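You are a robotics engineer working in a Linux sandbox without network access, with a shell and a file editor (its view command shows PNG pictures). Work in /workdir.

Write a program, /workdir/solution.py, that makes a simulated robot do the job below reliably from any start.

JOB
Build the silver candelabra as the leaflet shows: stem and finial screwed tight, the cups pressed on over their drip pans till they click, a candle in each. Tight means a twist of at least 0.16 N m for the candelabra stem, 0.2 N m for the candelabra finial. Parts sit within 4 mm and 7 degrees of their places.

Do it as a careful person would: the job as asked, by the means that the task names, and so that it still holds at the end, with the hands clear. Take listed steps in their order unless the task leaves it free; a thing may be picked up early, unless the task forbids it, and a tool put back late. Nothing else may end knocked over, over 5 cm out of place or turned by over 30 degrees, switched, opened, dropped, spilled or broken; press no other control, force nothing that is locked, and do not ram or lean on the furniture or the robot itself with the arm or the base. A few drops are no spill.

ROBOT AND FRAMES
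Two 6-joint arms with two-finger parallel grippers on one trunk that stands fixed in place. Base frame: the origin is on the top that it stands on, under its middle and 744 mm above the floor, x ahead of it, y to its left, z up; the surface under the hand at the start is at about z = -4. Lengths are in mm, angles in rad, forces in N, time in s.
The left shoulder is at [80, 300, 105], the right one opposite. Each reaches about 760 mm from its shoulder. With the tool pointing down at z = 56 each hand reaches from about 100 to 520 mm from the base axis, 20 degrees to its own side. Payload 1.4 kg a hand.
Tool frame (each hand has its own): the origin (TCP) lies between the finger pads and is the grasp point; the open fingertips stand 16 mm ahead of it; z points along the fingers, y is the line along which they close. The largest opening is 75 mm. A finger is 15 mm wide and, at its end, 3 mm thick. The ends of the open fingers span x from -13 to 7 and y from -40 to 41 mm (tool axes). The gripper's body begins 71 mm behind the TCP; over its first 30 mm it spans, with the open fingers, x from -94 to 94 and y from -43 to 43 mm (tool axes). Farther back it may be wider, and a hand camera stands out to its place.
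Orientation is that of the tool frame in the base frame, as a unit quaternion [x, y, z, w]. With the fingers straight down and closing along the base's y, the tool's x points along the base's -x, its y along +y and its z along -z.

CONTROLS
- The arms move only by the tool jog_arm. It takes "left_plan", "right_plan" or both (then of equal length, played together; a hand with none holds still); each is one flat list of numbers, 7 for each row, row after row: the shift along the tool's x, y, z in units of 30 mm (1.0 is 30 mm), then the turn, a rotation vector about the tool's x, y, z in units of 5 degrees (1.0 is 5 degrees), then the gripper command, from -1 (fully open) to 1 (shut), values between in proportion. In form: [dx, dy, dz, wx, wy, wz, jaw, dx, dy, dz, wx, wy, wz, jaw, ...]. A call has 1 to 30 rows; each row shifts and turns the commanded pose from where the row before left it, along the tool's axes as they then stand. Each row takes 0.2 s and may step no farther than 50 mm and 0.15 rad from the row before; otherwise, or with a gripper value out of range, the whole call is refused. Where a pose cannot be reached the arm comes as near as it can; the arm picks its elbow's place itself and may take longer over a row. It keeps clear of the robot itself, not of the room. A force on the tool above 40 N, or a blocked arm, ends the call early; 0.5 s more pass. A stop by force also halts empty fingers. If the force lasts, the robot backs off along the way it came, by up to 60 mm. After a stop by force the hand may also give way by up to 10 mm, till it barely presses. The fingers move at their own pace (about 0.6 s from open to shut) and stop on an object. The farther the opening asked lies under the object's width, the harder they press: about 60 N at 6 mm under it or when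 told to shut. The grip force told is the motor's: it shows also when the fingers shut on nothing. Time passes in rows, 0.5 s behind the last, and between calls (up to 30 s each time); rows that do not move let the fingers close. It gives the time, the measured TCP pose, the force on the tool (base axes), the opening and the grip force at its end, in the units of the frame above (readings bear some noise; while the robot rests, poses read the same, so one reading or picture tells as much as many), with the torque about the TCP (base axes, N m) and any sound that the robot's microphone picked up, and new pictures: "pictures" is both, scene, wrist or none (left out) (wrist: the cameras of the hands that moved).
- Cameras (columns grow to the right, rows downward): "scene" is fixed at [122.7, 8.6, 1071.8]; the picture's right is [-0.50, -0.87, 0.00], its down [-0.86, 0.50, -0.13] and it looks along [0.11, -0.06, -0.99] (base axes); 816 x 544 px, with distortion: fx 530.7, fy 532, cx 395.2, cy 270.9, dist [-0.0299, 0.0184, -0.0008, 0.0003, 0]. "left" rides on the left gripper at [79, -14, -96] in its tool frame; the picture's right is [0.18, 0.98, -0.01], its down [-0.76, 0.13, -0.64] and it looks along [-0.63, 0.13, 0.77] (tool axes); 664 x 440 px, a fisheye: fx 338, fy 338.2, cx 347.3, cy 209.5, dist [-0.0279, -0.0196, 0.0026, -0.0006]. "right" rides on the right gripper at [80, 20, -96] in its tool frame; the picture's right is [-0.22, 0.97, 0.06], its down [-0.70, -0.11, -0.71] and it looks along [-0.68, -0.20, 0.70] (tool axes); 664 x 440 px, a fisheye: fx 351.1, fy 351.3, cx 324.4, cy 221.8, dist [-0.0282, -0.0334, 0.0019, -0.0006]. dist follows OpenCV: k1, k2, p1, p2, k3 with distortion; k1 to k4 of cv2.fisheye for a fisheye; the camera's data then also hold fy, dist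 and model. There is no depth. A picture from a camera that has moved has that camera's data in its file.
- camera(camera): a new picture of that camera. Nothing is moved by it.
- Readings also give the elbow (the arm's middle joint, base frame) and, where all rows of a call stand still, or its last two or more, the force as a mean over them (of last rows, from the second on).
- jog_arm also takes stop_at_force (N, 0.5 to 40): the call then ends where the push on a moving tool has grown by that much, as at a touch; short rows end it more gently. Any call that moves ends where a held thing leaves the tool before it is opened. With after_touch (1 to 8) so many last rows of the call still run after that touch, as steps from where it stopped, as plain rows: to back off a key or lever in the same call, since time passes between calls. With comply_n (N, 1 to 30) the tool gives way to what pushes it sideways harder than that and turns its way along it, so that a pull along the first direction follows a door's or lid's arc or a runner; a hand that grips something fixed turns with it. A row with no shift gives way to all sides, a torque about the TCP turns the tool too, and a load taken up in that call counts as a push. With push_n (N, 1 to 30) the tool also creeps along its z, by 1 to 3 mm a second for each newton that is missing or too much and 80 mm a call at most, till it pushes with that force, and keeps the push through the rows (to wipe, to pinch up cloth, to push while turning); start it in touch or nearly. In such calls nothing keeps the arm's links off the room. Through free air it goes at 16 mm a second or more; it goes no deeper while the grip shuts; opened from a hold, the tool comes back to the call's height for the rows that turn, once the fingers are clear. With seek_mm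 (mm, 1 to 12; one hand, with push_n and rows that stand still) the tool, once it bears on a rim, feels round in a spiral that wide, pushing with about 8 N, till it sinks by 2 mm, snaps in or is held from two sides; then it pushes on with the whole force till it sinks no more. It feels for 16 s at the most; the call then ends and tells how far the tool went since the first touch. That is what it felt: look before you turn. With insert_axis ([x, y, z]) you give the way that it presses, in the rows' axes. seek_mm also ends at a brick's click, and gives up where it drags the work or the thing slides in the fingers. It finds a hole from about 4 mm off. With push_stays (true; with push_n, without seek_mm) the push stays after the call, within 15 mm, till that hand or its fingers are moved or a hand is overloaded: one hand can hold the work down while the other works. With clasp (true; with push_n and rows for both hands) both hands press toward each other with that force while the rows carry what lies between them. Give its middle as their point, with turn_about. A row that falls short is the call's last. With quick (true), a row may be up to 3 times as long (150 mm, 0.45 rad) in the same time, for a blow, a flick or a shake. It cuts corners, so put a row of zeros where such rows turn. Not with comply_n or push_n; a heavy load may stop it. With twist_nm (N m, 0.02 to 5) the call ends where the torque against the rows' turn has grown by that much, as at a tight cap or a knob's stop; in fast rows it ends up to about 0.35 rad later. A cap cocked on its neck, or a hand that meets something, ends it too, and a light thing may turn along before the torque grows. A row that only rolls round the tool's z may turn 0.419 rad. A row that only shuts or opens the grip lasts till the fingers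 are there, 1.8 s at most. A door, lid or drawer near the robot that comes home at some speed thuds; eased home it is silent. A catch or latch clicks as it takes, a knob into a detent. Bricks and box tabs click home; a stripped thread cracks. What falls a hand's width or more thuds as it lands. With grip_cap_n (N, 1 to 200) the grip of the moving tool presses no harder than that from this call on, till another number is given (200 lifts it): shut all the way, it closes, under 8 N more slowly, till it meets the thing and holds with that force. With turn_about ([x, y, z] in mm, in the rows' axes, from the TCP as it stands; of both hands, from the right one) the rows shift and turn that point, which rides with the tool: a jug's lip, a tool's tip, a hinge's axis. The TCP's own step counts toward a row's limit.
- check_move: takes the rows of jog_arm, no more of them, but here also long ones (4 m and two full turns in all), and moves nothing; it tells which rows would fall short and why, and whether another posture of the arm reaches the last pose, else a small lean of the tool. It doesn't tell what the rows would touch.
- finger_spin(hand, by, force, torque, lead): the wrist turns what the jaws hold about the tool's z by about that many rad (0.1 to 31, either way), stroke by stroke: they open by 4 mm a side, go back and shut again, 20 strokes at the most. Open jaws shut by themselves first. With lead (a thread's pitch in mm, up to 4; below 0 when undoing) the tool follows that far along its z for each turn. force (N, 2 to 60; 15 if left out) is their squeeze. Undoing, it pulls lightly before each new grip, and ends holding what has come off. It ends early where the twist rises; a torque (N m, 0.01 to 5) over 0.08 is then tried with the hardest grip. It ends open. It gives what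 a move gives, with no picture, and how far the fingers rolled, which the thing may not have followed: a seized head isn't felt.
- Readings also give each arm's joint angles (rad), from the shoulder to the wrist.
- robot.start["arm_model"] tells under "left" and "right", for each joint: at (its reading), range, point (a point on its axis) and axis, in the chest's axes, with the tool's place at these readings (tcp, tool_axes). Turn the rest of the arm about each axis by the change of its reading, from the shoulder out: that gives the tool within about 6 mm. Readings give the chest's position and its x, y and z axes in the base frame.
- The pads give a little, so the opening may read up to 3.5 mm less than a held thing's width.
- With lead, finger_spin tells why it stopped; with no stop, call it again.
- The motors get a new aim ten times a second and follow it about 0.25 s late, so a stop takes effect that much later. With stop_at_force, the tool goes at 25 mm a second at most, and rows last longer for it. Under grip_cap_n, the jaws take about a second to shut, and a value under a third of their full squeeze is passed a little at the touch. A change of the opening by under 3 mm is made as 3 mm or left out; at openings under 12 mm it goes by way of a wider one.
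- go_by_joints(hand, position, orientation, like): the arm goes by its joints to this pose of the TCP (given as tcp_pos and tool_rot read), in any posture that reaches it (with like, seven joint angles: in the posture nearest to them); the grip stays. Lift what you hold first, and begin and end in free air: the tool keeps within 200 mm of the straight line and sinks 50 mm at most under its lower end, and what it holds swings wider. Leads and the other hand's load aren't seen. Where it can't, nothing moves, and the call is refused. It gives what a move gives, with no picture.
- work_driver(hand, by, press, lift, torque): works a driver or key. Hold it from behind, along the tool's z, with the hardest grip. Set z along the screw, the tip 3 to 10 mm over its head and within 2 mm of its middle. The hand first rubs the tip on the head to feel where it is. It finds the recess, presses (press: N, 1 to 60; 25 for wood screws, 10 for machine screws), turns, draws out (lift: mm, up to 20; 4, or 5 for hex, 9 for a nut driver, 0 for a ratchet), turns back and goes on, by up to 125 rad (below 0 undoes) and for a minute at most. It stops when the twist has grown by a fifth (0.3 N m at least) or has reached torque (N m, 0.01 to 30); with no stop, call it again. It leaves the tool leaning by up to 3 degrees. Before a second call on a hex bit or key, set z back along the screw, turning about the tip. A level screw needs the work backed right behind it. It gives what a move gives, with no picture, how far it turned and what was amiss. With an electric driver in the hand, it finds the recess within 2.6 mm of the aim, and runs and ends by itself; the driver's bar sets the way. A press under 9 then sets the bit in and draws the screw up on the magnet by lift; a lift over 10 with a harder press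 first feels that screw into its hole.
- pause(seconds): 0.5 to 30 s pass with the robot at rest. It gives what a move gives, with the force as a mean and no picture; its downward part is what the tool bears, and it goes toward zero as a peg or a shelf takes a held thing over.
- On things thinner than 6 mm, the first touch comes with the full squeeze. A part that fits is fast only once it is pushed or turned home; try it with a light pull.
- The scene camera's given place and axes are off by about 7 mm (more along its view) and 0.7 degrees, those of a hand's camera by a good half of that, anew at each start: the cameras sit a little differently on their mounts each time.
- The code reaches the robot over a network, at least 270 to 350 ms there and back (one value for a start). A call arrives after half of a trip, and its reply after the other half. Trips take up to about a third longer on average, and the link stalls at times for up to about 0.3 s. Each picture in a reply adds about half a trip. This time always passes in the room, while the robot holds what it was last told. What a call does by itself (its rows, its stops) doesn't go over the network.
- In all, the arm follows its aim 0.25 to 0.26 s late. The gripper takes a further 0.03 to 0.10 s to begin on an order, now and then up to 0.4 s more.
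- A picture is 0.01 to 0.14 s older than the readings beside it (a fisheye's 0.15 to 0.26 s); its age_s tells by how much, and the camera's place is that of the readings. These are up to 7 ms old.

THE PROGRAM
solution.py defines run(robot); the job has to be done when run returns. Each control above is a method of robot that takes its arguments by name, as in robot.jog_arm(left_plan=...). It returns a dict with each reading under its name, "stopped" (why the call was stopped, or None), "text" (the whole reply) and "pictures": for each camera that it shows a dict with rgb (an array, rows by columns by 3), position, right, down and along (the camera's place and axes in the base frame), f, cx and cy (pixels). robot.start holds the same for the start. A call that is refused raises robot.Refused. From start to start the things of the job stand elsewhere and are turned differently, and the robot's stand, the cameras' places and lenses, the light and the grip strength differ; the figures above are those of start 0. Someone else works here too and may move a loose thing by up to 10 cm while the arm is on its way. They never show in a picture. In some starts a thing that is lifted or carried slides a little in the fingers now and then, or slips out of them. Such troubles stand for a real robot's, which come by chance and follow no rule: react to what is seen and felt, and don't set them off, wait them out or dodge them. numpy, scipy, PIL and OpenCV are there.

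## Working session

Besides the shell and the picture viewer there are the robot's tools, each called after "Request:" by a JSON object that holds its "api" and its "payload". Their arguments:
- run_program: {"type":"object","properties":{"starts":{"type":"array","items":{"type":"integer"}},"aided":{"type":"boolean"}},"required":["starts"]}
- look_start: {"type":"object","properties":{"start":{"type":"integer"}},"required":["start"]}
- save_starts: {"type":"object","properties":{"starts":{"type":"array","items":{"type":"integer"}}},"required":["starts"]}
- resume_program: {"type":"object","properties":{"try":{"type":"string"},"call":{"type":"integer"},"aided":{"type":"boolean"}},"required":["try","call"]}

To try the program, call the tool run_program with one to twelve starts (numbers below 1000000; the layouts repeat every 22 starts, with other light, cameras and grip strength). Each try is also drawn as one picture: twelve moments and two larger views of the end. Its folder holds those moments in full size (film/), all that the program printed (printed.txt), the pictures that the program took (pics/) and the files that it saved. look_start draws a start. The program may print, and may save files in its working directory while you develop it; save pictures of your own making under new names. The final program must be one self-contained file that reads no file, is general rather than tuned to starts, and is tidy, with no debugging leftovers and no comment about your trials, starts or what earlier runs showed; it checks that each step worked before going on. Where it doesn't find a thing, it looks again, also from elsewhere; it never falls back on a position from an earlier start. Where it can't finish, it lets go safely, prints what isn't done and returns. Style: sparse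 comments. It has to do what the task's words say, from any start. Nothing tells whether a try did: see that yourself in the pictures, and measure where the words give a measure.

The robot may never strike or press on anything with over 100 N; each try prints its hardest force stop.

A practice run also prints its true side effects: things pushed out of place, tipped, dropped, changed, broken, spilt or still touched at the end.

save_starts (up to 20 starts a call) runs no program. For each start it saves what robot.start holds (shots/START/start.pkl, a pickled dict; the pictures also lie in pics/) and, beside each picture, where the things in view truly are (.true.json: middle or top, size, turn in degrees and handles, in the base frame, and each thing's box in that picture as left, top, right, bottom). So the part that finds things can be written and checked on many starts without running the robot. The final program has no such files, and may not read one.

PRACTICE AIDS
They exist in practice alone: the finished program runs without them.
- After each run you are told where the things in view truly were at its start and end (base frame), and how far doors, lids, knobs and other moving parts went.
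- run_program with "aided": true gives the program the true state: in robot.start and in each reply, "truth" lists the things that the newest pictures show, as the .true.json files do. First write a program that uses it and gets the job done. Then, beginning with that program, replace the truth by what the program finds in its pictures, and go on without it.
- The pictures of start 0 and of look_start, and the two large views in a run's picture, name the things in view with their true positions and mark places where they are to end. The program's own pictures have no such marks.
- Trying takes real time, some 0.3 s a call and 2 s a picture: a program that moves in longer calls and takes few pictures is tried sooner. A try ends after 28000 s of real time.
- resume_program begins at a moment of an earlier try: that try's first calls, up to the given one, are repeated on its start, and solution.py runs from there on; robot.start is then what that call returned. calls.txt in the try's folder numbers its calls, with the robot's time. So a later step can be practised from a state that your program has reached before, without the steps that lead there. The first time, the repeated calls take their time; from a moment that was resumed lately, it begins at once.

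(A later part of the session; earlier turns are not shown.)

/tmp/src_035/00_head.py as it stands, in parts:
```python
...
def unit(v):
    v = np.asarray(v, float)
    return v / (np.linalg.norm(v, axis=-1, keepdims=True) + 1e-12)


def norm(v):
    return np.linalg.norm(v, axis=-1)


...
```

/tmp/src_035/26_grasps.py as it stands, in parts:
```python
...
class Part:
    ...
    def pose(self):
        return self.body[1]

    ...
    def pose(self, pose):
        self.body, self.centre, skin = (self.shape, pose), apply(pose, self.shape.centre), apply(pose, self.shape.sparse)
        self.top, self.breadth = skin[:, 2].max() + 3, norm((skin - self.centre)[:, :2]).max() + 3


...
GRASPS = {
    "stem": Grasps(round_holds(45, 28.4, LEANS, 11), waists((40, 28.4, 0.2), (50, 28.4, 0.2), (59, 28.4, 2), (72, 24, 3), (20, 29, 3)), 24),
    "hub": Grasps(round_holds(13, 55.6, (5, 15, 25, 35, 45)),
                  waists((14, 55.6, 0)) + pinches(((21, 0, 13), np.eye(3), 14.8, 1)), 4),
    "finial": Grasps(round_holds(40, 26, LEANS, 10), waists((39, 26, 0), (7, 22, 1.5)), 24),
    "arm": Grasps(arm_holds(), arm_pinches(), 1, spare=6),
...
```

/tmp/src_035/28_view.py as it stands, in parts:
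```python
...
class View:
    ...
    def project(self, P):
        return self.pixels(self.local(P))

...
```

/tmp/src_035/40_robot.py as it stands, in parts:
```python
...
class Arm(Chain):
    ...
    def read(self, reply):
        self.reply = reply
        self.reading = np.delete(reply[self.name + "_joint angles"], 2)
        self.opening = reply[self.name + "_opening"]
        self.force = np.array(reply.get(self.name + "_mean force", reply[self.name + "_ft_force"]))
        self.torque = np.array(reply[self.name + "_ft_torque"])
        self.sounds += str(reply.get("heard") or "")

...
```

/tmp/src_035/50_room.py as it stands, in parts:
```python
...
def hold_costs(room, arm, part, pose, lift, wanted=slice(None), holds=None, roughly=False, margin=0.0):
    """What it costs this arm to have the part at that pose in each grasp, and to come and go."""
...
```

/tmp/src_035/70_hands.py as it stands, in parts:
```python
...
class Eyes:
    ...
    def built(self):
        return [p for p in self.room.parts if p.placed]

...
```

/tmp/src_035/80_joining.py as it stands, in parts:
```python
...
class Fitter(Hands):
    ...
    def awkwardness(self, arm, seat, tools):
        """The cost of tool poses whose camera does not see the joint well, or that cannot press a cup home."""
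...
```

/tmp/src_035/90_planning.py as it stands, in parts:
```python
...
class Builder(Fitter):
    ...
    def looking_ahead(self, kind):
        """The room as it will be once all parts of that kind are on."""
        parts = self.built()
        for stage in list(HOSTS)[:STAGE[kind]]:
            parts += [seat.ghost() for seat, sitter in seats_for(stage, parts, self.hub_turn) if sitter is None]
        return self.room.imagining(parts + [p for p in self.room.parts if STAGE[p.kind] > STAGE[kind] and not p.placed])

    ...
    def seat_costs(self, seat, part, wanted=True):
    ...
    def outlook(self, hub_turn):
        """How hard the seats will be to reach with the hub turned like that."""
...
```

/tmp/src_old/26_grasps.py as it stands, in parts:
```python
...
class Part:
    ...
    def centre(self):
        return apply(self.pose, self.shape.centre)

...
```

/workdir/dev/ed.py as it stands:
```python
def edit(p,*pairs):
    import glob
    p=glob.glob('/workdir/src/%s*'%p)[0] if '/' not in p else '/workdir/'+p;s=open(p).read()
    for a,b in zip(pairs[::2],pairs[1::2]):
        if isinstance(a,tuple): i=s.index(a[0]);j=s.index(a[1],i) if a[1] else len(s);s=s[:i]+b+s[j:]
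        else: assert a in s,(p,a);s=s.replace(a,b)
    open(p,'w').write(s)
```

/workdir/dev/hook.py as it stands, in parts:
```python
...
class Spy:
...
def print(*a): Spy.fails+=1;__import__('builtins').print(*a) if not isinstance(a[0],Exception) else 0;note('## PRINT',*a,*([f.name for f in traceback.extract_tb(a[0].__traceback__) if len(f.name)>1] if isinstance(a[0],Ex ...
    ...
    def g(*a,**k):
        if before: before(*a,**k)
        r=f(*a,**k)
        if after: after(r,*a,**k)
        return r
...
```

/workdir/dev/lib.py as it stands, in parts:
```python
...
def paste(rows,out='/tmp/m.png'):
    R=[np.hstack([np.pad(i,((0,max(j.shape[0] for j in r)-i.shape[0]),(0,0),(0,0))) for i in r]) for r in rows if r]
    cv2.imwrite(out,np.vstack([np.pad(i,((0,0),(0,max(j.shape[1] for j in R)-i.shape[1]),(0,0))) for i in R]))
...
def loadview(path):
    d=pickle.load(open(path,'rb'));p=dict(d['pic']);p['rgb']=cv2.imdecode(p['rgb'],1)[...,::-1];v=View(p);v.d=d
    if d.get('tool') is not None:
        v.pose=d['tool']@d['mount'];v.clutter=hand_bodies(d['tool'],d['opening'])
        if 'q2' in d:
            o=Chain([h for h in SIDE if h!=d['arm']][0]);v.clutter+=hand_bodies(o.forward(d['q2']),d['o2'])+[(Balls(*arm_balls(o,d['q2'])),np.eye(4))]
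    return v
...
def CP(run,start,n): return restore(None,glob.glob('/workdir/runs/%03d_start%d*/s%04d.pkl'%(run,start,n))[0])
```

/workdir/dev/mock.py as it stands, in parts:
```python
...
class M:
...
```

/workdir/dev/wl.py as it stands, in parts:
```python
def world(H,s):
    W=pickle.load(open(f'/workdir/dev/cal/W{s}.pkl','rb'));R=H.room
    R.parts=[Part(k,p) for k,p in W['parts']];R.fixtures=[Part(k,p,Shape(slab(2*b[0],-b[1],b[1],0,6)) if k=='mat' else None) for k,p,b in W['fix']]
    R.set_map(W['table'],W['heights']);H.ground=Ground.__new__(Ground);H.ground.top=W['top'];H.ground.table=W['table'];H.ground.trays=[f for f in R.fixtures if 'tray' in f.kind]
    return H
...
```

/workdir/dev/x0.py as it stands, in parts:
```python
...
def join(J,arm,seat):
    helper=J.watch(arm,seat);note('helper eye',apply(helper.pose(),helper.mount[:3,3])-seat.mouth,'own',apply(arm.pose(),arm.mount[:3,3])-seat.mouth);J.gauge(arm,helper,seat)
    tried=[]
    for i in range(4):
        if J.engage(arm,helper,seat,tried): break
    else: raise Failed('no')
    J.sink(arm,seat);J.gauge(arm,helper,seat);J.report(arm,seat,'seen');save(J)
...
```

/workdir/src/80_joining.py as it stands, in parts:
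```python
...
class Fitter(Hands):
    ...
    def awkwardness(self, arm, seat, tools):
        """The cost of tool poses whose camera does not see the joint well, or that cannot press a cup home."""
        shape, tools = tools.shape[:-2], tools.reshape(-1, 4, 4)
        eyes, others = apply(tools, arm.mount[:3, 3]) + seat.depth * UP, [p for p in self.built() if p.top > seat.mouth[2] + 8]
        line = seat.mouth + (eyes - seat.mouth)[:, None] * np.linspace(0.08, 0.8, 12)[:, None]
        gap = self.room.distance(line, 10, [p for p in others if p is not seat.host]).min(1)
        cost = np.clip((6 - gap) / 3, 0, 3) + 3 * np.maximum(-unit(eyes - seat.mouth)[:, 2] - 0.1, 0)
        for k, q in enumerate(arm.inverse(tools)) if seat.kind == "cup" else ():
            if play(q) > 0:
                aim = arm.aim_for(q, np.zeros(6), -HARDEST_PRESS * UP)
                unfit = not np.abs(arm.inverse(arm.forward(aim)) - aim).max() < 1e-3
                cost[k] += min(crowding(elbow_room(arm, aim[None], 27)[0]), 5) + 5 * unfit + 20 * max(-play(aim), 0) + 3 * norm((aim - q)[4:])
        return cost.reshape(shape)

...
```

```bash
cd /workdir && export OMP_NUM_THREADS=1 && cat > /tmp/a.py <<'E'
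exec(open('/workdir/dev/lib.py').read())
B,_=CP(35,66,103)
t=time.time()
print([round(B.outlook(k*np.pi/18),1) for k in range(9)],time.time()-t)
def parts(B,turn):
    B.hub_turn=turn
    for kind in ("arm","hub", "pan", "cup", "candle"):
        with B.looking_ahead(kind):
            print(kind,[round(B.seat_costs(p.seat,p).min(),1) for p in B.built() if p.kind==kind])
parts(B,0.5)
print([(p.kind,p.centre.round(),p.placed) for p in B.room.parts])
B,_=CP(35,66,353)
print([round(B.outlook(k*np.pi/18),1) for k in range(9)],time.time()-t)
parts(B,0.5)
E
python3 /tmp/a.py; cat dev/mock.py | head -90
```

```text
[np.float64(33.4), np.float64(32.7), np.float64(32.3), np.float64(33.2), np.float64(33.6), np.float64(33.7), np.float64(33.8), np.float64(32.5), np.float64(32.1)] 15.072383165359497
arm [np.float64(0.8), np.float64(0.3), np.float64(0.3), np.float64(0.7)]
hub [np.float64(0.2)]
pan [np.float64(0.5), np.float64(0.2), np.float64(0.1), np.float64(0.2)]
cup [np.float64(4.7), np.float64(3.4), np.float64(3.5), np.float64(3.9)]
candle [np.float64(3.0), np.float64(2.9), np.float64(2.8), np.float64(2.9)]
[('foot', array([422., -32.,  21.]), True), ('candle', array([ 389., -350.,   56.]), False), ('candle', array([ 226., -326.,   55.]), False), ('candle', array([ 309., -353.,   56.]), False), ('candle', array([ 469., -348.,   54.]), False), ('pan', array([ 224., -204.,   20.]), False), ('pan', array([ 383., -199.,   19.]), False), ('pan', array([ 303., -201.,   20.]), False), ('pan', array([ 463., -196.,   19.]), False), ('hub', array([131., -16.,   9.]), False), ('stem', array([442.,  86.,  13.]), False), ('arm', array([298., 265.,  19.]), False), ('arm', array([220., 199.,  15.]), False), ('arm', array([310., 127.,  12.]), False), ('arm', array([618., 264.,   7.]), False), ('finial',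 array([157., 283.,  10.]), False), ('cup', array([ 403., -423.,   12.]), False), ('cup', array([227., -53.,  12.]), False), ('cup', array([ 185., -118.,   12.]), False), ('cup', array([244.,  28.,  12.]), False)]
[np.float64(73.3), np.float64(74.0), np.float64(36.7), np.float64(34.1), np.float64(34.3), np.float64(34.5), np.float64(74.1), np.float64(72.8), np.float64(73.3)] 31.709068298339844
arm [np.float64(2.6), np.float64(0.3), np.float64(0.3), np.float64(0.7)]
hub [np.float64(0.2)]
pan [np.float64(1.2), np.float64(0.2), np.float64(0.2), np.float64(0.3)]
cup [np.float64(5.1), np.float64(3.3), np.float64(4.0), np.float64(4.0)]
candle [np.float64(3.1), np.float64(3.0), np.float64(2.9), np.float64(2.9)]
# kinematic mock: python3 dev/mock.py [-v] S...
exec(open('/workdir/dev/lib.py').read());exec(open('/workdir/dev/wl.py').read())
VERB='-v' in sys.argv
class M:
    class Refused(Exception): pass
    def __init__(s):
        s.start=pickle.load(open('/workdir/shots/0/start.pkl','rb'));s.r=dict(s.start,stopped=None);s.c={h:Chain(h) for h in SIDE};s.w=0;s.strokes=0
        for h in SIDE: s.start[h+'_joint angles']=s.r[h+'_joint angles']=np.insert(PARKED,2,0)
    def jog_arm(s,**k):
        for h,c in s.c.items():
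            T=c.forward(np.delete(s.r[h+'_joint angles'],2))
            for r in np.reshape(k.get(h+'_plan',[]),(-1,7)):
                assert norm(r[:3])<=5/3 and norm(r[3:6])<=1.718,r
                T=T@frame(rotation(r[3:6]*5*DEG),r[:3]*30);s.r[h+'_opening']=37.5*(1-r[6]) or s.w;s.r['time']+=.2
            s.r[h+'_joint angles']=np.insert(c.inverse(T),2,0)
        s.r['time']+=.85;s.r['left_ft_torque']=s.r['right_ft_torque']=[0,0,.5]
        return dict(s.r,heard='')
    def go_by_joints(s,**k): s.r['time']+=1;return dict(s.r)
FRICTION*=0;SLACK*=0;FLEX*=0;STIFFNESS*=1e6
def fit(v,g,p,*a,**k): return p,.5
Eyes.look=lambda s,a:type('V',(),dict(arm=a,pose=a.pose()@a.mount,eye=(a.pose()@a.mount)[:3,3]))()
Ground.register=lambda s,v:v;Chart.merit=lambda *a:2;Eyes.explore=lambda s:None;Fitter.report=lambda *a:None
O=[]
def wrapm(cls,name,before):
    f=getattr(cls,name)
    def g(*a,**k): before(*a,**k);return f(*a,**k)
    setattr(cls,name,g)
def carry(s,part,picks,place,costs):
    if sum(o[:2]==part.kind[:2] for o in O)>11: raise Stuck('loop')
    t=picks+costs[...,None];a,k,j=np.unravel_index(t.argmin(),t.shape);G=GRASPS[part.kind];rb.w=G.width[k];seat=isinstance(place,Seat)
    if VERB: print(part.kind,part.centre,'lr'[a],k,'pick %.1f place %.1f'%(picks[a,k,j],costs[a,k]),'seat' if seat else 'table',(place.pose if seat else place)[:3,3],'lean %.0f'%(180-tilt(G.poses[k,0])/DEG),'cpu %.0f'%(time.time()-t0),flush=True)
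    if VERB and picks[a,k,j]>3.5: why1(s.room,s.arms[a],part,part.pose,lift_for(part)*UP,k,j)
    if VERB and costs[a,k]>3.5 and part.kind=='arm': why1(s.room,s.arms[a],part,*((place.pose,place.lift) if seat else (place,30*UP)),k,0)
    O.append(part.kind[:2]+'lr'[a].upper()+'^'*part.placed+('' if seat else '_')+('[%.0f,%.0f]'%(picks[a,k,j],costs[a,k]) if max(picks[a,k,j],costs[a,k])>3.5 else ''))
wrapm(Builder,'carry',carry);wrapm(Builder,'drag',lambda s,p:(O.append('drag%s'%p.round()),setattr(rb,'w',28.4)));Eyes.find_again=lambda *a:0;wrapm(Builder,'screw',lambda s,p:setattr(rb,'w',GRASPS[p.kind].width[0]))
_pd=Hands.put_down
def pd(s,a,pose):
    p=a.part;_pd(s,a,pose);low=min(apply(p.pose,p.shape.sparse),key=lambda x:x[2])
    if p not in s.room.parts: s.room.parts.append(p)
    if p.kind in('arm','pan'):
        n=np.array([0,np.sign(pose[2,1]),0]) if p.kind=='arm' else UP*np.sign(pose[2,2])
        if pose[2,:3]@n<.9:
            O.append('T%.0f'%(np.arccos(pose[2,:3]@n)/DEG));n=unit(n+.17*UP);p.pose=turned(p.pose,between(pose[:3,:3]@n,UP),low);p.pose=shifted(lying(p.shape,p.pose[:3,:3]),[*p.centre[:2],s.room.table])
Hands.put_down=pd
def rec(s,t):
    O.append('!(%s)'%t)
    if VERB: import traceback;print(*[f.name for f in traceback.extract_tb(t.__traceback__)])
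    if sum(o[0]=='!' for o in O)>3: raise Stuck('mock')
wrapm(Builder,'recover',rec)
_e=Fitter.engage
def engage(s,a,h,seat,t): _e(s,a,h,seat,t);a.follow(a.line(seat.pose@inv(a.hold)));return True
Fitter.engage=engage;Fitter.sink=lambda *a:0
_w=Fitter.watch
def watch(*a):
    h=_w(*a)
    if not h: O.append('nohelper')
    return h
Fitter.watch=watch
_g=Fitter.grip_for_turning
def gft(*a): r=_g(*a);O.append('%s%.0f'%(r[0].name[0],np.ptp(r[2])/DEG));return r
Fitter.grip_for_turning=gft
_p=Fitter.press
def pf(s,a,seat): _p(s,a,seat);O.append('p%.0f'%(180-tilt(a.pose())/DEG));return True
Fitter.press=pf
if __name__=='__main__':
  for s in [int(a) for a in sys.argv[1:] if a!='-v']:
    rb=M();B=world(Builder(rb),s);O.clear();t0=time.time()
    for p in B.room.parts:
        p.merit=2
        if p.kind=='cup' and tilt(p.pose)>1.85: p.pose=shifted(resting('cup')[0][3],[130,-60,B.room.table])
    try:
        with contextlib.redirect_stdout(sys.stdout if VERB else None): B.build()
    except Stuck as e: O.append('STUCK %s'%e)
    print(s,'cpu%.0f t%.0f'%(time.time()-t0,rb.r['time']),*O,flush=True)
```

```bash
cd /workdir && export OMP_NUM_THREADS=1 && cat dev/wl.py | head -40; cat > /tmp/a.py <<'E'
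exec(open('/workdir/dev/lib.py').read())
B,_=CP(35,66,103)
B.hub_turn=.5
for kind in ("cup", "candle"):
    with B.looking_ahead(kind):
        p=[p for p in B.built() if p.kind==kind][0];seat=p.seat;g=GRASPS[kind]
        for arm in B.arms:
            cost = hold_costs(B.room, arm, p, seat.pose, seat.lift, g.proper, margin=0.09)
            aw=np.full(cost.shape,np.inf);aw[cost<np.inf]=B.awkwardness(arm, seat, seat.pose @ g.poses[g.proper][cost < np.inf])
            k=np.unravel_index((cost+aw).argmin(),cost.shape)
            print(kind,arm.name,cost.min(),aw.min(),cost[k],aw[k],g.cost[g.proper][k[0]])
E
python3 /tmp/a.py; diff /tmp/src_033/90_planning.py src/90_planning.py | head -5
```

```text
def world(H,s):
    W=pickle.load(open(f'/workdir/dev/cal/W{s}.pkl','rb'));R=H.room
    R.parts=[Part(k,p) for k,p in W['parts']];R.fixtures=[Part(k,p,Shape(slab(2*b[0],-b[1],b[1],0,6)) if k=='mat' else None) for k,p,b in W['fix']]
    R.set_map(W['table'],W['heights']);H.ground=Ground.__new__(Ground);H.ground.top=W['top'];H.ground.table=W['table'];H.ground.trays=[f for f in R.fixtures if 'tray' in f.kind]
    return H
def why(R,A,p,pose,lift,n=5):
    G=GRASPS[p.kind];C=hold_costs(R,A,p,pose,lift,roughly=True)+(G.cost*~G.proper)[:,None]
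    for f in np.argsort(C.ravel())[:n]:
        k,j=np.unravel_index(f,C.shape);T=pose@G.poses[k,j];o=[]
        if C[k,j]>99: break
        for U in (T,T@BACK,shifted(T,lift*UP)):
            q=A.inverse(U)[None];fx,gap=R.fixtures,R.gap;R.fixtures=[];R.gap=gap*0+999;c={'self':R.clearance(A,q,G.opening[k],[])[0]}
            for x in R.parts+fx: c[x.kind]=min(c.get(x.kind,9),R.clearance(A,q,G.opening[k],[x])[0]+1e-3)
            R.gap=gap;c['map']=R.clearance(A,q,G.opening[k],[])[0]+1e-3;R.fixtures=fx;w=min(c,key=c.get);o.append('%s %.1f'%(w,c[w]))
        print(A.name[0],k,'%.1f tilt%.0f roll%.0f'%(C[k,j],180-tilt(T)/DEG,np.arcsin(T[2,1])/DEG),o)
def why1(R,A,p,pose,lift,k,j):
    G=GRASPS[p.kind];T=pose@G.poses[k,j];o=[]
    for U in (T,T@BACK,shifted(T,lift)):
        q=A.inverse(U)[None];fx,gap,tb=R.fixtures,R.gap,R.table;R.fixtures=[];R.gap=gap*0+999;R.table=-999;c={'self':R.clearance(A,q,G.opening[k],[])[0]};R.table=tb;c['table']=R.clearance(A,q,G.opening[k],[])[0]+1e-4
        for x in [x for x in R.parts if x is not p]+fx: c[x.kind]=min(c.get(x.kind,9),R.clearance(A,q,G.opening[k],[x])[0]+1e-3)
        if U is T: c['itself']=R.clearance(A,q,G.opening[k],[Part(p.kind,pose)])[0]+1e-3
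        R.gap=gap;c['map']=R.clearance(A,q,G.opening[k],[])[0]+1e-3;R.fixtures=fx;w=min(c,key=c.get);o.append('%s %.1f s%.1f'%(w,c[w],strain(q)[0]))
    print('    ',A.name[0],k,'tilt%.0f roll%.0f'%(180-tilt(T)/DEG,np.arcsin(T[2,1])/DEG),o,A.inverse(T))
cup left 0.0 2.1448074130357657 0.0 2.3514514013960452 1.44
cup right 0.05596545782892264 2.2081864501375854 0.4519076897822722 2.314853910196491 1.2100000000000002
candle left 0.0 1.75 0.0 1.75 0.9025
candle right 0.0 1.6666666666666667 0.0 1.6666666666666667 0.9025
8c8
< DETOUR = 3.0
---
> DETOUR, TOPPLE = 3.0, 3.0
35,36c35,36
```

```bash
cd /workdir && export OMP_NUM_THREADS=1 && python3 - <<'E'
exec(open('/workdir/dev/ed.py').read())
edit('80',"[p for p in others if p is not seat.host]","[p for p in others if p is not seat.host and p.seat is not seat]")
E
cat > /tmp/a.py <<'E'
exec(open('/workdir/dev/mock.py').read().split("if __name__")[0])
for s in map(int,sys.argv[1:]):
    rb=M();B=world(Builder(rb),s)
    c=[B.outlook(k*np.pi/18) for k in range(9)]
    B.hub_turn=np.argmin(c)*np.pi/18;o=[]
    for kind in ("arm","hub", "pan", "cup", "candle"):
        with B.looking_ahead(kind):
            o+=[kind,*[round(B.seat_costs(p.seat,p).min(),1) for p in B.built() if p.kind==kind]]
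    print(s,B.built()[0].centre[:2].round(),np.round(c).astype(int),*o,flush=True)
E
(python3 /tmp/a.py 0 1 2 3 4 5 6 7 8 9 10 > /tmp/o1 &  python3 /tmp/a.py 11 12 13 14 15 16 17 18 19 20 21 > /tmp/o2; wait); cat /tmp/o1 /tmp/o2
```

```text
0 [422. -32.] [ 8  8 11 11 11 11 10 10  7] arm 0.8 0.1 0.2 1.0 hub 0.2 pan 0.2 0.2 0.2 0.3 cup 0.3 0.2 0.2 0.3 candle 0.5 0.3 0.3 0.5
1 [ 426. -405.] [15 13 14 53 16 14 11 17 19] arm 0.2 0.1 0.6 7.2 hub 0.1 pan 0.2 0.2 0.1 0.2 cup 0.2 0.2 0.2 0.3 candle 0.3 0.4 0.3 0.5
2 [ 340. -130.] [10 13 14 24 15 10 10 11  9] arm 0.8 0.2 0.6 0.9 hub 0.2 pan 0.2 0.2 0.2 0.2 cup 0.2 0.3 0.3 0.2 candle 0.5 0.5 0.5 0.3
3 [267.   3.] [17 69 19 14 14 15 15 21 69] arm 0.7 0.1 0.1 0.6 hub 0.1 pan 0.2 0.2 0.2 0.2 cup 0.2 0.3 0.2 0.2 candle 0.3 0.4 0.3 0.3
4 [333. -76.] [ 9 11 14 22 21 12 11 10 10] arm 2.0 0.1 0.1 0.6 hub 0.2 pan 0.2 0.1 0.2 0.2 cup 0.3 0.2 0.2 0.2 candle 0.4 0.3 0.3 0.3
5 [ 156. -104.] [ 90 101  62  59  60  61  61  89  89] arm 0.8 0.2 8.1 0.7 hub 0.2 pan 0.2 0.2 1.2 0.3 cup 0.3 0.2 0.6 0.3 candle 0.3 0.3 0.6 0.5
6 [ 404. -270.] [13 13 16 12 10  8  6  7 13] arm 2.0 0.1 0.6 2.0 hub 0.1 pan 0.2 0.2 0.1 0.2 cup 0.2 0.3 0.2 0.3 candle 0.4 0.5 0.4 0.3
7 [ 314. -164.] [21 22 25 22 13 10 11 10 13] arm 0.8 0.1 0.1 0.7 hub 0.1 pan 0.2 0.2 0.3 0.1 cup 0.2 0.3 0.4 0.2 candle 0.3 0.4 0.6 0.5
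8 [ 343. -134.] [10 13 15 21 13 10 10 10  9] arm 0.4 0.2 0.6 1.7 hub 0.1 pan 0.2 0.2 0.2 0.2 cup 0.2 0.3 0.3 0.2 candle 0.4 0.5 0.5 0.3
9 [ 221. -342.] [212 250 219 253 190 179 177 177 249] arm 3.2 1.4 4.2 7.2 hub 1.1 pan 0.3 inf 0.7 0.2 cup 0.4 inf 1.4 0.3 candle 0.7 3.1 inf 0.5
10 [ 226. -157.] [78 73 32 17 22 25 34 54 87] arm 0.8 0.1 0.4 0.6 hub 0.1 pan 0.1 0.1 4.3 0.2 cup 0.2 0.2 1.0 0.3 candle 0.3 0.3 0.5 0.5
11 [ 368. -104.] [ 8 10 12 13 22 14 11 10  9] arm 1.0 0.7 0.1 0.6 hub 0.2 pan 0.2 0.2 0.2 0.2 cup 0.3 0.3 0.3 0.2 candle 0.5 0.5 0.4 0.3
12 [ 368. -253.] [ 9 13 23 23 14 11  9  9 10] arm 1.1 0.1 0.6 3.7 hub 0.1 pan 0.1 0.2 0.2 0.2 cup 0.2 0.3 0.3 0.2 candle 0.3 0.5 0.5 0.3
13 [ 392. -296.] [13 13 16 12 11  8  7  8 13] arm 1.8 0.1 0.6 2.7 hub 0.1 pan 0.2 0.2 0.2 0.2 cup 0.2 0.3 0.3 0.2 candle 0.3 0.5 0.5 0.3
14 [366.  72.] [ 8  8  9 10 14 21 14 12 11] arm 1.3 0.2 0.2 0.6 hub 0.2 pan 0.2 0.2 0.1 0.2 cup 0.3 0.2 0.2 0.3 candle 0.5 0.3 0.3 0.4
15 [ 374. -193.] [ 9 12 16 23 15 10  8  7  8] arm 0.8 0.2 0.6 2.0 hub 0.1 pan 0.2 0.2 0.2 0.2 cup 0.2 0.3 0.3 0.2 candle 0.4 0.5 0.4 0.3
16 [ 369. -343.] [14 23 15 19 10  8 11 14 15] arm 1.8 0.1 0.6 3.4 hub 0.1 pan 0.1 0.2 0.2 0.2 cup 0.2 0.3 0.3 0.2 candle 0.3 0.5 0.5 0.3
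17 [ 318. -297.] [26 33 55 15 25 49 47 49 49] arm 1.8 0.2 1.1 2.0 hub 0.2 pan 0.2 0.3 0.4 0.2 cup 0.2 0.3 0.9 0.2 candle 0.3 0.5 2.5 0.4
18 [ 271. -205.] [54 64 65 20 16 15 52 51 51] arm 0.7 0.1 3.2 1.9 hub 0.2 pan 0.2 0.2 2.6 0.2 cup 0.3 0.3 1.4 0.3 candle 0.3 0.5 1.3 0.5
19 [ 349. -204.] [12 13 24 21 15  9  9  9 13] arm 0.8 0.2 0.6 2.1 hub 0.1 pan 0.1 0.2 0.2 0.1 cup 0.2 0.3 0.3 0.2 candle 0.4 0.5 0.5 0.3
20 [ 247. -391.] [177 140 138  99  66 133 159 230 180] arm 6.1 1.1 0.6 7.2 hub 0.2 pan 0.2 9.3 0.3 0.2 cup 0.3 0.8 0.6 0.3 candle 0.5 1.3 2.2 0.4
21 [ 383. -223.] [ 9 13 15 21 13 11  9  8  8] arm 1.1 0.1 0.6 2.0 hub 0.2 pan 0.2 0.2 0.2 0.2 cup 0.2 0.3 0.3 0.3 candle 0.5 0.5 0.5 0.4
```

```bash
cd /workdir && for s in 73 78; do grep -E 'search|explored|examine|carry cup|PRINT' runs/035_start$s/log.txt | cut -c1-200 | awk '$1<210 || $1>980' | head -50; echo; done
```

```text
103 t227    search | pan[496 193]0.7 pan[482 -78]0.7 pan[498 193]0.7 arm[483 -93]0.8 arm[483 -93]0.8
109 t269    search arm[482 -64]1.3 |
115 t282    search |
123 t302    search |
129 t316    search |
135 t328    search arm[115 -80]1.3 |
135 t328 # explored {} table -1.5
135 t328 # examine stem [325.  -12.2  20.2] 1.11
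987 t2457 # carry cup [ 336. -442.   20.] r 14 0.5 1.9 seat [ 439. -159.  162.] lean 72
1027 t2560 # examine cup [454.4 220.9  23.6] 1.11
1039 t2598 ## PRINT the cup is gone build install examine
1048 t2613    search | cup[300 264]0.8
1054 t2624    search cup[209 290]1.3 |
1054 t2624 # examine cup [375.1 210.8  23.1] 1.09
1063 t2652 ## PRINT the cup is gone build install examine
1074 t2680    search cup[254 189]1.1 | cup[380 205]1.1
1074 t2680 # examine cup [254.3 189.4  13.6] 1.15
1087 t2724 # carry cup [254. 190.  11.] l 14 1.2 1.3 seat [ 307. -194.  162.] lean 72
1099 t2759 ## PRINT the cup is gone build install carry pick take_hold
1111 t2790    search | cup[316 236]1.0 cup[311 340]0.9
1119 t2810    search |
1125 t2823    search | cup[312 457]0.8 cup[393 414]0.8 cup[391 419]0.7
1224 t3045    search cup[ 577 -502]1.1 | cup[ 710 -511]0.8
1224 t3045 # carry cup [ 499. -170.   12.] r 79 1.5 0.0 table [335. -99.   8.] lean 81
1241 t3099 # carry cup [ 322. -108.   12.] l 6 0.7 0.7 seat [ 307. -194.  162.] lean 53
1285 t3200 # examine cup [ 577.2 -502.2   10.9] 1.10
1297 t3232 # carry cup [ 576. -500.   15.] r 32 1.7 0.9 table [ 208. -205.    8.] lean 126
1316 t3276 # carry cup [ 205. -185.   12.] r 6 0.2 0.8 seat [ 475. -289.  162.] lean 53
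1352 t3359 # carry cup [209. 290.  25.] l 0 inf inf seat [ 342. -326.  162.] lean 20
1352 t3359 ## PRINT Stopped, as no hand can move the cup. Not done: 4 candle, 1 cup.

103 t223    search | pan[303 248]1.0 arm[ 552 -423]0.7 arm[ 552 -398]0.7 fin[ 290 -610]0.8 fin[ 290 -614]0.8
109 t264    search | cup[ 479 -636]1.0 cup[ 479 -635]1.0
115 t277    search | cup[ 591 -101]0.8 cup[594 -96]0.8 cup[ 594 -104]0.8
121 t294    search | cup[ 657 -489]0.9 cup[ 659 -489]0.9 cup[ 659 -489]0.9
129 t314    search cup[221 277]1.6 | cup[255 347]0.8
137 t335    search | cup[ 605 -324]0.7
145 t352    search |
153 t369    search |
163 t394    search | cup[302 223]0.8
171 t416    search |
179 t434    search |
187 t451    search |
193 t462    search | cup[ 579 -104]0.9 cup[ 593 -103]0.8 cup[593 -94]0.7
201 t481    search |
209 t500    search | cup[321 343]0.8
209 t500 # explored {'cup': 1} table -5.7
1035 t2473 # examine cup [ 177.3 -504.1    6.7] 1.10
1046 t2510 # carry cup [ 177. -504.    7.] r 6 0.3 0.6 seat [ 456. -174.  159.] lean 53
1083 t2601 # examine cup [ 290.7 -614.3   15.5] 1.43
1092 t2627 ## PRINT the cup is gone build install examine
1101 t2642    search cup[ 491 -627]1.6 | cup[ 240 -660]1.3 cup[ 340 -646]0.9 cup[ 364 -643]0.8 cup[ 449 -634]0.8
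1101 t2642 # carry cup [ 491. -627.    7.] r 75 1.5 0.0 table [ 374. -158.    4.] lean 63
1110 t2666 ## PRINT the cup is gone build install carry pick take_hold
1122 t2687    search cup[ 238 -660]1.3 | cup[ 484 -647]1.1 cup[ 485 -647]1.1 cup[ 478 -652]0.7
1122 t2687 # carry cup [ 238. -660.    7.] r 3 0.5 0.0 table [ 359. -147.   -6.] lean 30
1140 t2732 # carry cup [ 360. -145.   13.] r 2 0.1 0.2 seat [ 373. -283.  158.] lean 30
1176 t2814 # carry cup [221. 277.  21.] l 0 inf inf seat [ 564. -255.  158.] lean 20
1176 t2814 ## PRINT Stopped, as no hand can move the cup. Not done: 4 candle, 2 cup.
```

```bash
cd /workdir && cat src/58_search.py src/30_fit.py; python3 dev/mont.py 2 1 runs/035_start73/pics/000_scene.png runs/035_start78/pics/000_scene.png 2>&1 | tail -1; ls runs/035_start73 runs/035_start73/film | grep -v -E '^[fvsa][0-9a-f]{4}' | head -30
```

```text
# ---------------------------------------------------------------- finding the parts

NEEDED = {"foot": 1, "candle": 4, "pan": 4, "hub": 1, "stem": 1, "arm": 4, "finial": 1, "cup": 4}
PLAIN = {"foot": 0.26, "candle": 0.42, "pan": 0.3, "hub": 0.18, "stem": 0.17, "arm": 0.2, "finial": 0.17, "cup": 0.18}
RESTS = {"foot": [0], "candle": [0, 90], "pan": [0, 180], "hub": [0], "stem": [0, 94], "arm": [0, 80, 100, -80, -100],
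         "finial": [0, 87], "cup": [0, 77, 97, 180]}
LEVELS = np.array([8, 15, 23, 34, 60])
PIXEL, TILE, SLIDE = 1.25, 44, 26
SHIFTS = np.stack(np.meshgrid(*[np.arange(-22, 23, 2)] * 2, np.arange(-3, 19, 3), indexing="ij"), -1)


def lying(shape, R):
    """The pose, so turned, in which the shape touches the plane z = 0 with its middle over the origin."""
    return frame(R, -(R @ shape.centre) * [1, 1, 0] - (R[..., 2, :] @ shape.skin.T).min(-1)[..., None] * UP)


@functools.cache
def resting(kind):
    """The poses in which a part can rest over the origin, and the map cells that its bulk covers in each."""
    shape, poses = SHAPES[kind], []
    for angle in RESTS[kind]:
        count = 9 if kind == "hub" else int(shape.radius) if angle % 180 or kind == "arm" else 1
        R = about(2, np.arange(count) * 2 * np.pi / (36 if kind == "hub" else count)) @ about(0, angle * DEG)
        poses += list(lying(shape, R))
    bulk = shape.sparse[np.linspace(0, len(shape.sparse) - 1, 40).astype(int)]
    return np.array(poses), np.round(apply(np.array(poses), bulk * (1 if kind == "arm" else [0.7, 0.7, 1]))[..., :2] / STEP).astype(int)


@functools.lru_cache(3000)
def outline(kind, direction):
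    shape = SHAPES[kind]
    P, T, w = shape.edges(shape.centre + 350 * unit(direction), 2)
    some = np.linspace(0, len(P) - 1, min(len(P), 90)).astype(int)
    return np.float32([P[some], P[some] + T[some]]), np.float32(w[some] / w[some].sum())


class Glimpse:
    """A view's edges around a point, sorted by direction, so that outlines can be slid over them."""

    def __init__(self, view, centre):
        self.eye, self.centre, self.half = view.eye, centre, 68 + SLIDE
        z = unit(centre - view.eye)
        x = unit(np.cross(view.pose[:3, 1], z))
        self.axes, steps = np.array([x, np.cross(z, x), z]), np.arange(-self.half, self.half + 1)[:, None] * PIXEL
        uv, flat = view.project(centre + steps * x + steps[:, None] * self.axes[1]), copy.copy(view)
        flat.rgb, flat.valid, flat.edges = sample(view.rgb, uv), sample(view.usable(), uv), None
        energy, a, b, _ = np.moveaxis(flat.tensor(), -1, 0)
        layers = []
        for angle in np.arange(8) * np.pi / 8:
            aligned = a * np.float32(np.cos(2 * angle)) + b * np.float32(np.sin(2 * angle))
            g, step = (np.maximum(energy + aligned, 0) / 2) ** 0.75, np.round([np.sin(angle), np.cos(angle)]).astype(int)
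            peak = (g >= np.roll(g, step, (0, 1))) & (g >= np.roll(g, -step, (0, 1)))
            layer = cv2.dilate(peak * np.clip(aligned / (energy + 1e-9), 0, 1) ** 3 * g / (g + 0.7), None)
            layers.append(blur(layer, 0.8) - 0.7 * blur(layer, 5))
        self.windows = np.lib.stride_tricks.sliding_window_view(np.array(layers), (2 * SLIDE + 1,) * 2, (1, 2))
        self.shifts = np.clip(self.pixels(centre + SHIFTS).round().astype(int) + SLIDE, 0, 2 * SLIDE) @ [1, 2 * SLIDE + 1]

    def pixels(self, P):
        X = (P - self.eye) @ self.axes.T
        return X[..., :2] / X[..., 2:] * (norm(self.centre - self.eye) / PIXEL)

    def support(self, kind, pose):
        """How well the part's outline meets edges, for each of the shifts."""
        ends, w = outline(kind, tuple(np.round(-7 * self.axes[2] @ pose[:3, :3])))
        at, ahead = self.pixels(apply(pose, ends))
        direction = (np.round(heading(ahead - at) * 8 / np.pi).astype(int) + 4) % 8
        u, v = np.clip(at.round().astype(int) + self.half - SLIDE, 0, 2 * (self.half - SLIDE)).T
        return (w @ self.windows[direction, v, u].reshape(len(w), -1))[self.shifts]


def guesses(views, table, maps, tiles, kinds):
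    """For each kind, likely poses with their support, best first."""
    found, reach = {kind: [] for kind in kinds}, len(SHIFTS) // 2
    windows = np.lib.stride_tricks.sliding_window_view(np.pad(maps, [(60, 60), (60, 60), (0, 0)]), SHIFTS.shape[:2], (0, 1))
    for cell in tiles:
        origin, glimpses = np.r_[from_map(cell), table], None
        for kind in kinds:
            (poses, bulk), best = resting(kind), []
            rows, cols = np.moveaxis(bulk + cell + 60 - reach, -1, 0)
            cover = windows[rows, cols, int(kind == "candle")].mean(1)
            tops = cover.max((1, 2))
            for k in np.argsort(-tops)[:min(60, (tops > 0.75).sum())]:
                glimpses = glimpses or [Glimpse(v, origin + 20 * UP) for v in best_views(views, origin + 15 * UP, 4)]
                pose = shifted(poses[k], origin)
                score = sum((g.support(kind, pose) for g in glimpses), 0 * SHIFTS[..., 0]) / (len(glimpses) + 1)
                score += 0.5 * np.minimum(cover[k, ..., None] - 0.9, 0)
                best.append((score.max(), shifted(pose, SHIFTS.reshape(-1, 3)[score.argmax()])))
            found[kind] += sorted(best, key=lambda b: -b[0])[:2]
    return {kind: sorted(found[kind], key=lambda b: -b[0]) for kind in kinds}


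def peaks(image, least, count):
    """Map cells whose tiles cover the highest parts of the image."""
    image, cells, half = image.copy(), [], TILE // STEP // 2
    while len(cells) < count and image.max() > least:
        cells.append(np.array(np.unravel_index(image.argmax(), image.shape)))
        i, j = np.maximum(cells[-1], half)
        image[i - half:i + half + 1, j - half:j + half + 1] = 0
    return cells


def gaps(part, other):
    return other.shape.distance(apply(inv(other.pose) @ part.pose, part.shape.sparse))


def overlap(part, others):
    """Whether the part would lie within one of the others."""
    return any(np.clip(2 - gaps(a, b), 0, 6).mean() > 0.4 for p in others for a, b in ((part, p), (p, part))
               if norm(p.centre - part.centre) < p.shape.radius + part.shape.radius)


class Chart:
    """Views of the table, and what they agree on at each height over it."""

    def __init__(self, ground, views, bodies=()):
        self.ground, self.views, self.bodies = ground, [], bodies
        self.sums = np.zeros((len(LEVELS), *ground.top.shape, 4), np.float32)
        for view in views:
            self.add(view)

    def add(self, view):
        self.views.append(view)
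        things = self.ground.things(view, self.bodies)
        for total, z in zip(self.sums, LEVELS):
            flat, w = flatten(view, things, self.ground.table + z)
            total += flat * w[..., None]

    def maps(self):
        best = 0
        for total in self.sums:
            best = np.maximum(best, total[..., :3] / (total[..., 3:] - total[..., 1:2] * np.float32([0.8, 0, 0.8]) + 0.05))
        return best

    def merit(self, part, others):
        """Fits the part to the views; from about 1 on it is plainly there."""
        near = [v.around(part.centre, part.shape.radius + 35) for v in best_views(self.views, part.centre, 5)]
        others = [p for p in others if gaps(part, p).min() < 60 or p.placed]
        bodies = [p.body for p in others]
        part.pose, score = fit(near, *part.body, freedom(3, 7), bodies, stages=(2.0, 1.2, 0.9, 0.8), thin=2)
        P = apply(part.pose, part.shape.sparse)
        seen = sum(np.mean(sample(v.valid, v.project(P[None]))[0] & ~concealed(P, v.eye, bodies)) for v in near)
        gap = np.min([P[:, 2] - self.ground.table] + [gaps(part, p) for p in others])
        racked = part.kind in ("candle", "arm", "pan") and tilt(part.pose) < 0.3
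        misfit = max(gap - 5, 0 if racked else -3 - gap, 0)
        return score / PLAIN[part.kind] * min(1, seen / 2.2) ** 0.5 - 0.08 * misfit

    def glints(self, known, doubt):
        """Where silver may lie that is not known yet."""
        taken = footprint([p for p in known if p not in self.ground.trays + self.ground.mats], 10)
        return blur(np.minimum(self.maps()[..., 2], 0.8) * ~taken, 3) - doubt

    def search(self, wanted, known, doubt, count=80):
        """Finds up to so many parts of each kind, large ones first. Also returns the near misses."""
        found, unsure, maps = [], [], self.maps()
        there = np.clip((np.dstack([maps[..., ::2].max(-1), maps[..., 1]]) - 0.14) / 0.22, 0, 1)
        for kinds in (["foot"], ["candle"], ["pan", "hub", "stem", "arm", "finial", "cup"]):
            promise = (blur(there[..., 0], 16) - 0.5 * blur(there[..., 0], 45) - doubt - footprint(known, 50) if kinds == ["foot"] else
                       blur(maps[..., 1], 2) - doubt if kinds == ["candle"] else self.glints(known + found, doubt))
            tiles = peaks(promise, 0.14, count if len(kinds) > 1 else 25)
            for kind, options in guesses(self.views, self.ground.table, there, tiles, [k for k in kinds if wanted.get(k)]).items():
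                tried = []
                for k, part in enumerate(Part(kind, pose) for _, pose in options):
                    if any(norm(apply(part.pose - pose, part.shape.box)).max() < 5 for _, pose in options[:k]):
                        continue
                    sure = [p for p in known + found if p.kind in NEEDED] + [p for merit, p in tried if merit > 1.25]
                    if len(tried) < 3 * wanted[kind] + 4 and not overlap(part, sure):
                        cell = map_cell(part.centre)
                        dull = max(0.6 - maps[cell][2], 0) * (kind in ("stem", "finial", "cup"))
                        tried.append((self.merit(part, known + found) - doubt[cell] / 2 - dull, part))
                for merit, part in sorted(tried, key=lambda t: -t[0]):
                    part.merit = merit
                    if merit > 0.7 and not overlap(part, [p for p in known + found if p.kind in NEEDED]):
                        enough = sum(p.kind == kind for p in found) == wanted[kind]
                        (found if merit > 1 and not enough else unsure).append(part)
        return found, unsure


# ---------------------------------------------------------------- fitting shapes to pictures

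def edge_profiles(view, P, T, reach):
    """How much of an edge there is at each step across the projected model edges."""
    uv = view.project(P)
    tangent = view.project(P + 0.5 * T) - uv
    length = norm(tangent) * norm(P - view.eye) / (0.5 * view.f[0])
    n = unit(tangent)[:, ::-1] * [1, -1]
    t = np.arange(-reach, reach + 0.01, 0.5)
    at = (uv[:, None] + n[:, None] * t[:, None]).astype(np.float32)
    S = cv2.remap(view.tensor(), at[..., 0], at[..., 1], cv2.INTER_LINEAR)
    aligned = S[..., 1] * (n[:, :1] ** 2 - n[:, 1:] ** 2) + S[..., 2] * 2 * n[:, :1] * n[:, 1:]
    g = cv2.GaussianBlur(np.sqrt(np.maximum(S[..., 0] + aligned, 0) / 2), (5, 1), 1.0)
    before, after = np.roll(g, 1, 1), np.roll(g, -1, 1)
    peak = (g > before) & (g >= after)
    peak[:, :2] = peak[:, -2:] = False
    i, j = np.nonzero(peak)
    top, a, b = g[i, j], before[i, j], after[i, j]
    place = 2 * (j + (a - b) / (2 * (a + b - 2 * top)))
    strength = np.clip(aligned[i, j] / (S[i, j, 0] + 1e-9), 0, 1) ** 3 * top ** 1.5 / (top ** 1.5 + 1)
    peaks = np.zeros((len(P), 2 * len(t) - 1), np.float32)
    peaks[i, np.round(place).astype(int)] = strength
    return peaks, n, length, S[:, len(t) // 2, 3] > 0.5


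def spread(peaks, sigma):
    """Each peak widened to a bell of that many pixels."""
    out = peaks.copy()
    for k in range(1, min(int(10 * sigma) + 1, peaks.shape[1])):
        bell = peaks * np.float32(np.exp(-0.5 * (k / 4 / sigma) ** 2))
        np.maximum(out[:, k:], bell[:, :-k], out=out[:, k:])
        np.maximum(out[:, :-k], bell[:, k:], out=out[:, :-k])
    return out


def visible_edges(view, bodies, others=(), thin=1):
    """Edges of the (shape, pose) bodies that the view can see."""
    found = []
    for k, (shape, pose) in enumerate(bodies):
        P, T, w = shape.edges(apply(inv(pose), view.eye), thin)
        P, T = apply(pose, P), T @ pose[:3, :3].T
        for m, (other, where) in enumerate([*bodies, *others]):
            if m != k:
                back = inv(where)
                free = ~other.hides(apply(back, P), apply(back, view.eye), -0.35 if m < len(bodies) else 1.0)
                P, T, w = P[free], T[free], w[free]
        found.append((P, T, w))
    return [np.concatenate(a) for a in zip(*found)]


def displaced(pose, d, centre):
    return shifted(turned(pose, rotation(d[3:]), centre), d[:3])


def freedom(shift, turn, axes=np.eye(3)):
    """Likely errors of a pose: mm along and degrees about the axes."""
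    sigma = np.r_[np.broadcast_to(shift, 3), np.broadcast_to(turn, 3) * DEG]
    return (np.kron(np.eye(2), axes) * sigma)[:, sigma > 0]


def fit(views, group, pose, free, others=(), centre=None, stages=(2.0, 1.2, 0.8, 0.7), thin=1):
    """Fits a rigid group of (shape, offset) to the views. Returns the pose and a score of 0 to 1."""
    if isinstance(group, Shape):
        group = [(group, np.eye(4))]
    if centre is None:
        centre = np.mean([apply(offset, shape.centre) for shape, offset in group], axis=0)
    rng, size = np.random.default_rng(0), free.shape[1]
    x, score = np.zeros(size), 0.0
    for stage, sigma in enumerate(stages):
        now = displaced(pose, free @ x, apply(pose, centre))
        reach, spacing = (24, 10, 6)[min(stage, 2)] if size else 4, thin * (2 if sigma > 1 else 1)
        tables, rates, weights = [], [], []
        for view in views:
            bodies = [(shape, now @ offset) for shape, offset in group]
            P, T, w = visible_edges(view, bodies, [*others, *view.clutter], spacing)
            if not len(P):
                continue
            peaks, n, length, seen = edge_profiles(view, P, T, reach)
            grad = np.stack([((view.project(P + e / 2) - view.project(P - e / 2)) * n).sum(1) for e in np.eye(3)], 1)
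            tables.append(peaks[seen])
            rates.append((np.c_[grad, np.cross(P - apply(now, centre), grad)] @ free)[seen])
            weights.append((w * np.minimum(length, 1))[seen])
        if sum(map(len, weights)) < 8:
            return pose, 0.0
        table, J, w = spread(np.vstack(tables), sigma), np.vstack(rates), np.concatenate(weights)
        w, J = np.float32(w / max(w.sum(), 60 / spacing)), np.float32(4 * J.T)
        starts = np.arange(len(w), dtype=np.int32) * table.shape[1]

        def support(steps):
            at = np.clip(steps.astype(np.float32) @ J + (4 * reach + 0.5), 0, 8 * reach).astype(np.int32)
            return table.ravel()[at + starts] @ w

        # An annealed swarm, whose steps move the edges by about the same amount in all directions.
        swarm = np.zeros((1, size))
        stiffness = (J * w) @ J.T / 16
        for pixels in np.geomspace(reach / 4, sigma / 10, 9) if size else ():
            shake = np.linalg.cholesky(np.linalg.inv(stiffness / pixels ** 2 + np.eye(size) * reach / 4 / pixels))
            trial = swarm[rng.integers(len(swarm), size=500)] + rng.standard_normal((500, size)) @ shake.T
            trial = np.vstack([swarm, trial])
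            swarm = trial[np.argsort(0.003 * ((trial + x) ** 2).sum(1) - support(trial))[:25]]
        x, score = x + swarm[0], float(support(swarm[:1])[0])
    return displaced(pose, free @ x, apply(pose, centre)), score


def evidence(views, group, pose, others=()):
    return fit(views, group, pose, np.zeros((6, 0)), others, stages=(0.8,))[1]
runs/035_start73:
calls.txt
film
film.png
log.txt
pics
printed.txt
sends.pkl
solution.py

runs/035_start73/film:
00_0s.png
01_58s.png
02_160s.png
03_276s.png
04_558s.png
05_862s.png
06_1182s.png
07_1459s.png
08_1989s.png
09_2447s.png
10_3170s.png
11_3367s.png
```

```bash
cd /workdir && export OMP_NUM_THREADS=1 && cat > dev/at.py <<'E'
# at.py RUN START x y z FROM TO [half] : crops of all views in that call range that see the point (appends rows with several argument groups split by /)
exec(open('/workdir/dev/lib.py').read())
rows=[]
for a in ' '.join(sys.argv[1:]).split('/'):
    a=[float(x) for x in a.split()];P0=np.array(a[2:5]);half=a[7] if len(a)>7 else 55;row=[];c=[]
    for f in sorted(glob.glob('/workdir/runs/%03d_start%d/v*.pkl'%tuple(a[:2]))):
        n=int(f[-8:-4])
        if a[5]<=n<=a[6]:
            v=loadview(f);uv=v.project(P0[None])[0]
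            if 20<uv[0]<640 and 20<uv[1]<420 and (P0-v.eye)@v.pose[:3,2]>0: c.append((norm(P0-v.eye),n,v))
    for _,n,v in sorted(c,key=first)[:5]:
        z=unit(P0-v.eye);x=unit(np.cross(v.pose[:3,1],z));y=np.cross(z,x);g=np.linspace(-half,half,240)
        uv=v.project(P0+g[None,:,None]*x+g[:,None,None]*y).astype(np.float32);im=cv2.remap(np.ascontiguousarray(v.rgb[...,::-1]),uv[...,0],uv[...,1],cv2.INTER_CUBIC)
        cv2.putText(im,str(n),(3,14),0,.5,(0,0,255),1);row.append(im)
    rows.append(row)
paste(rows)
E
python3 dev/at.py 35 73 209 290 25 1048 1054 / 35 73 454 221 23 1027 1039 / 35 73 375 211 23 1054 1063 / 35 73 254 189 13 1074 1099 / 35 78 221 277 21 121 129 / 35 78 290 -614 15 1083 1092 / 35 78 491 -627 7 1092 1110
```

```text
(no output)
```

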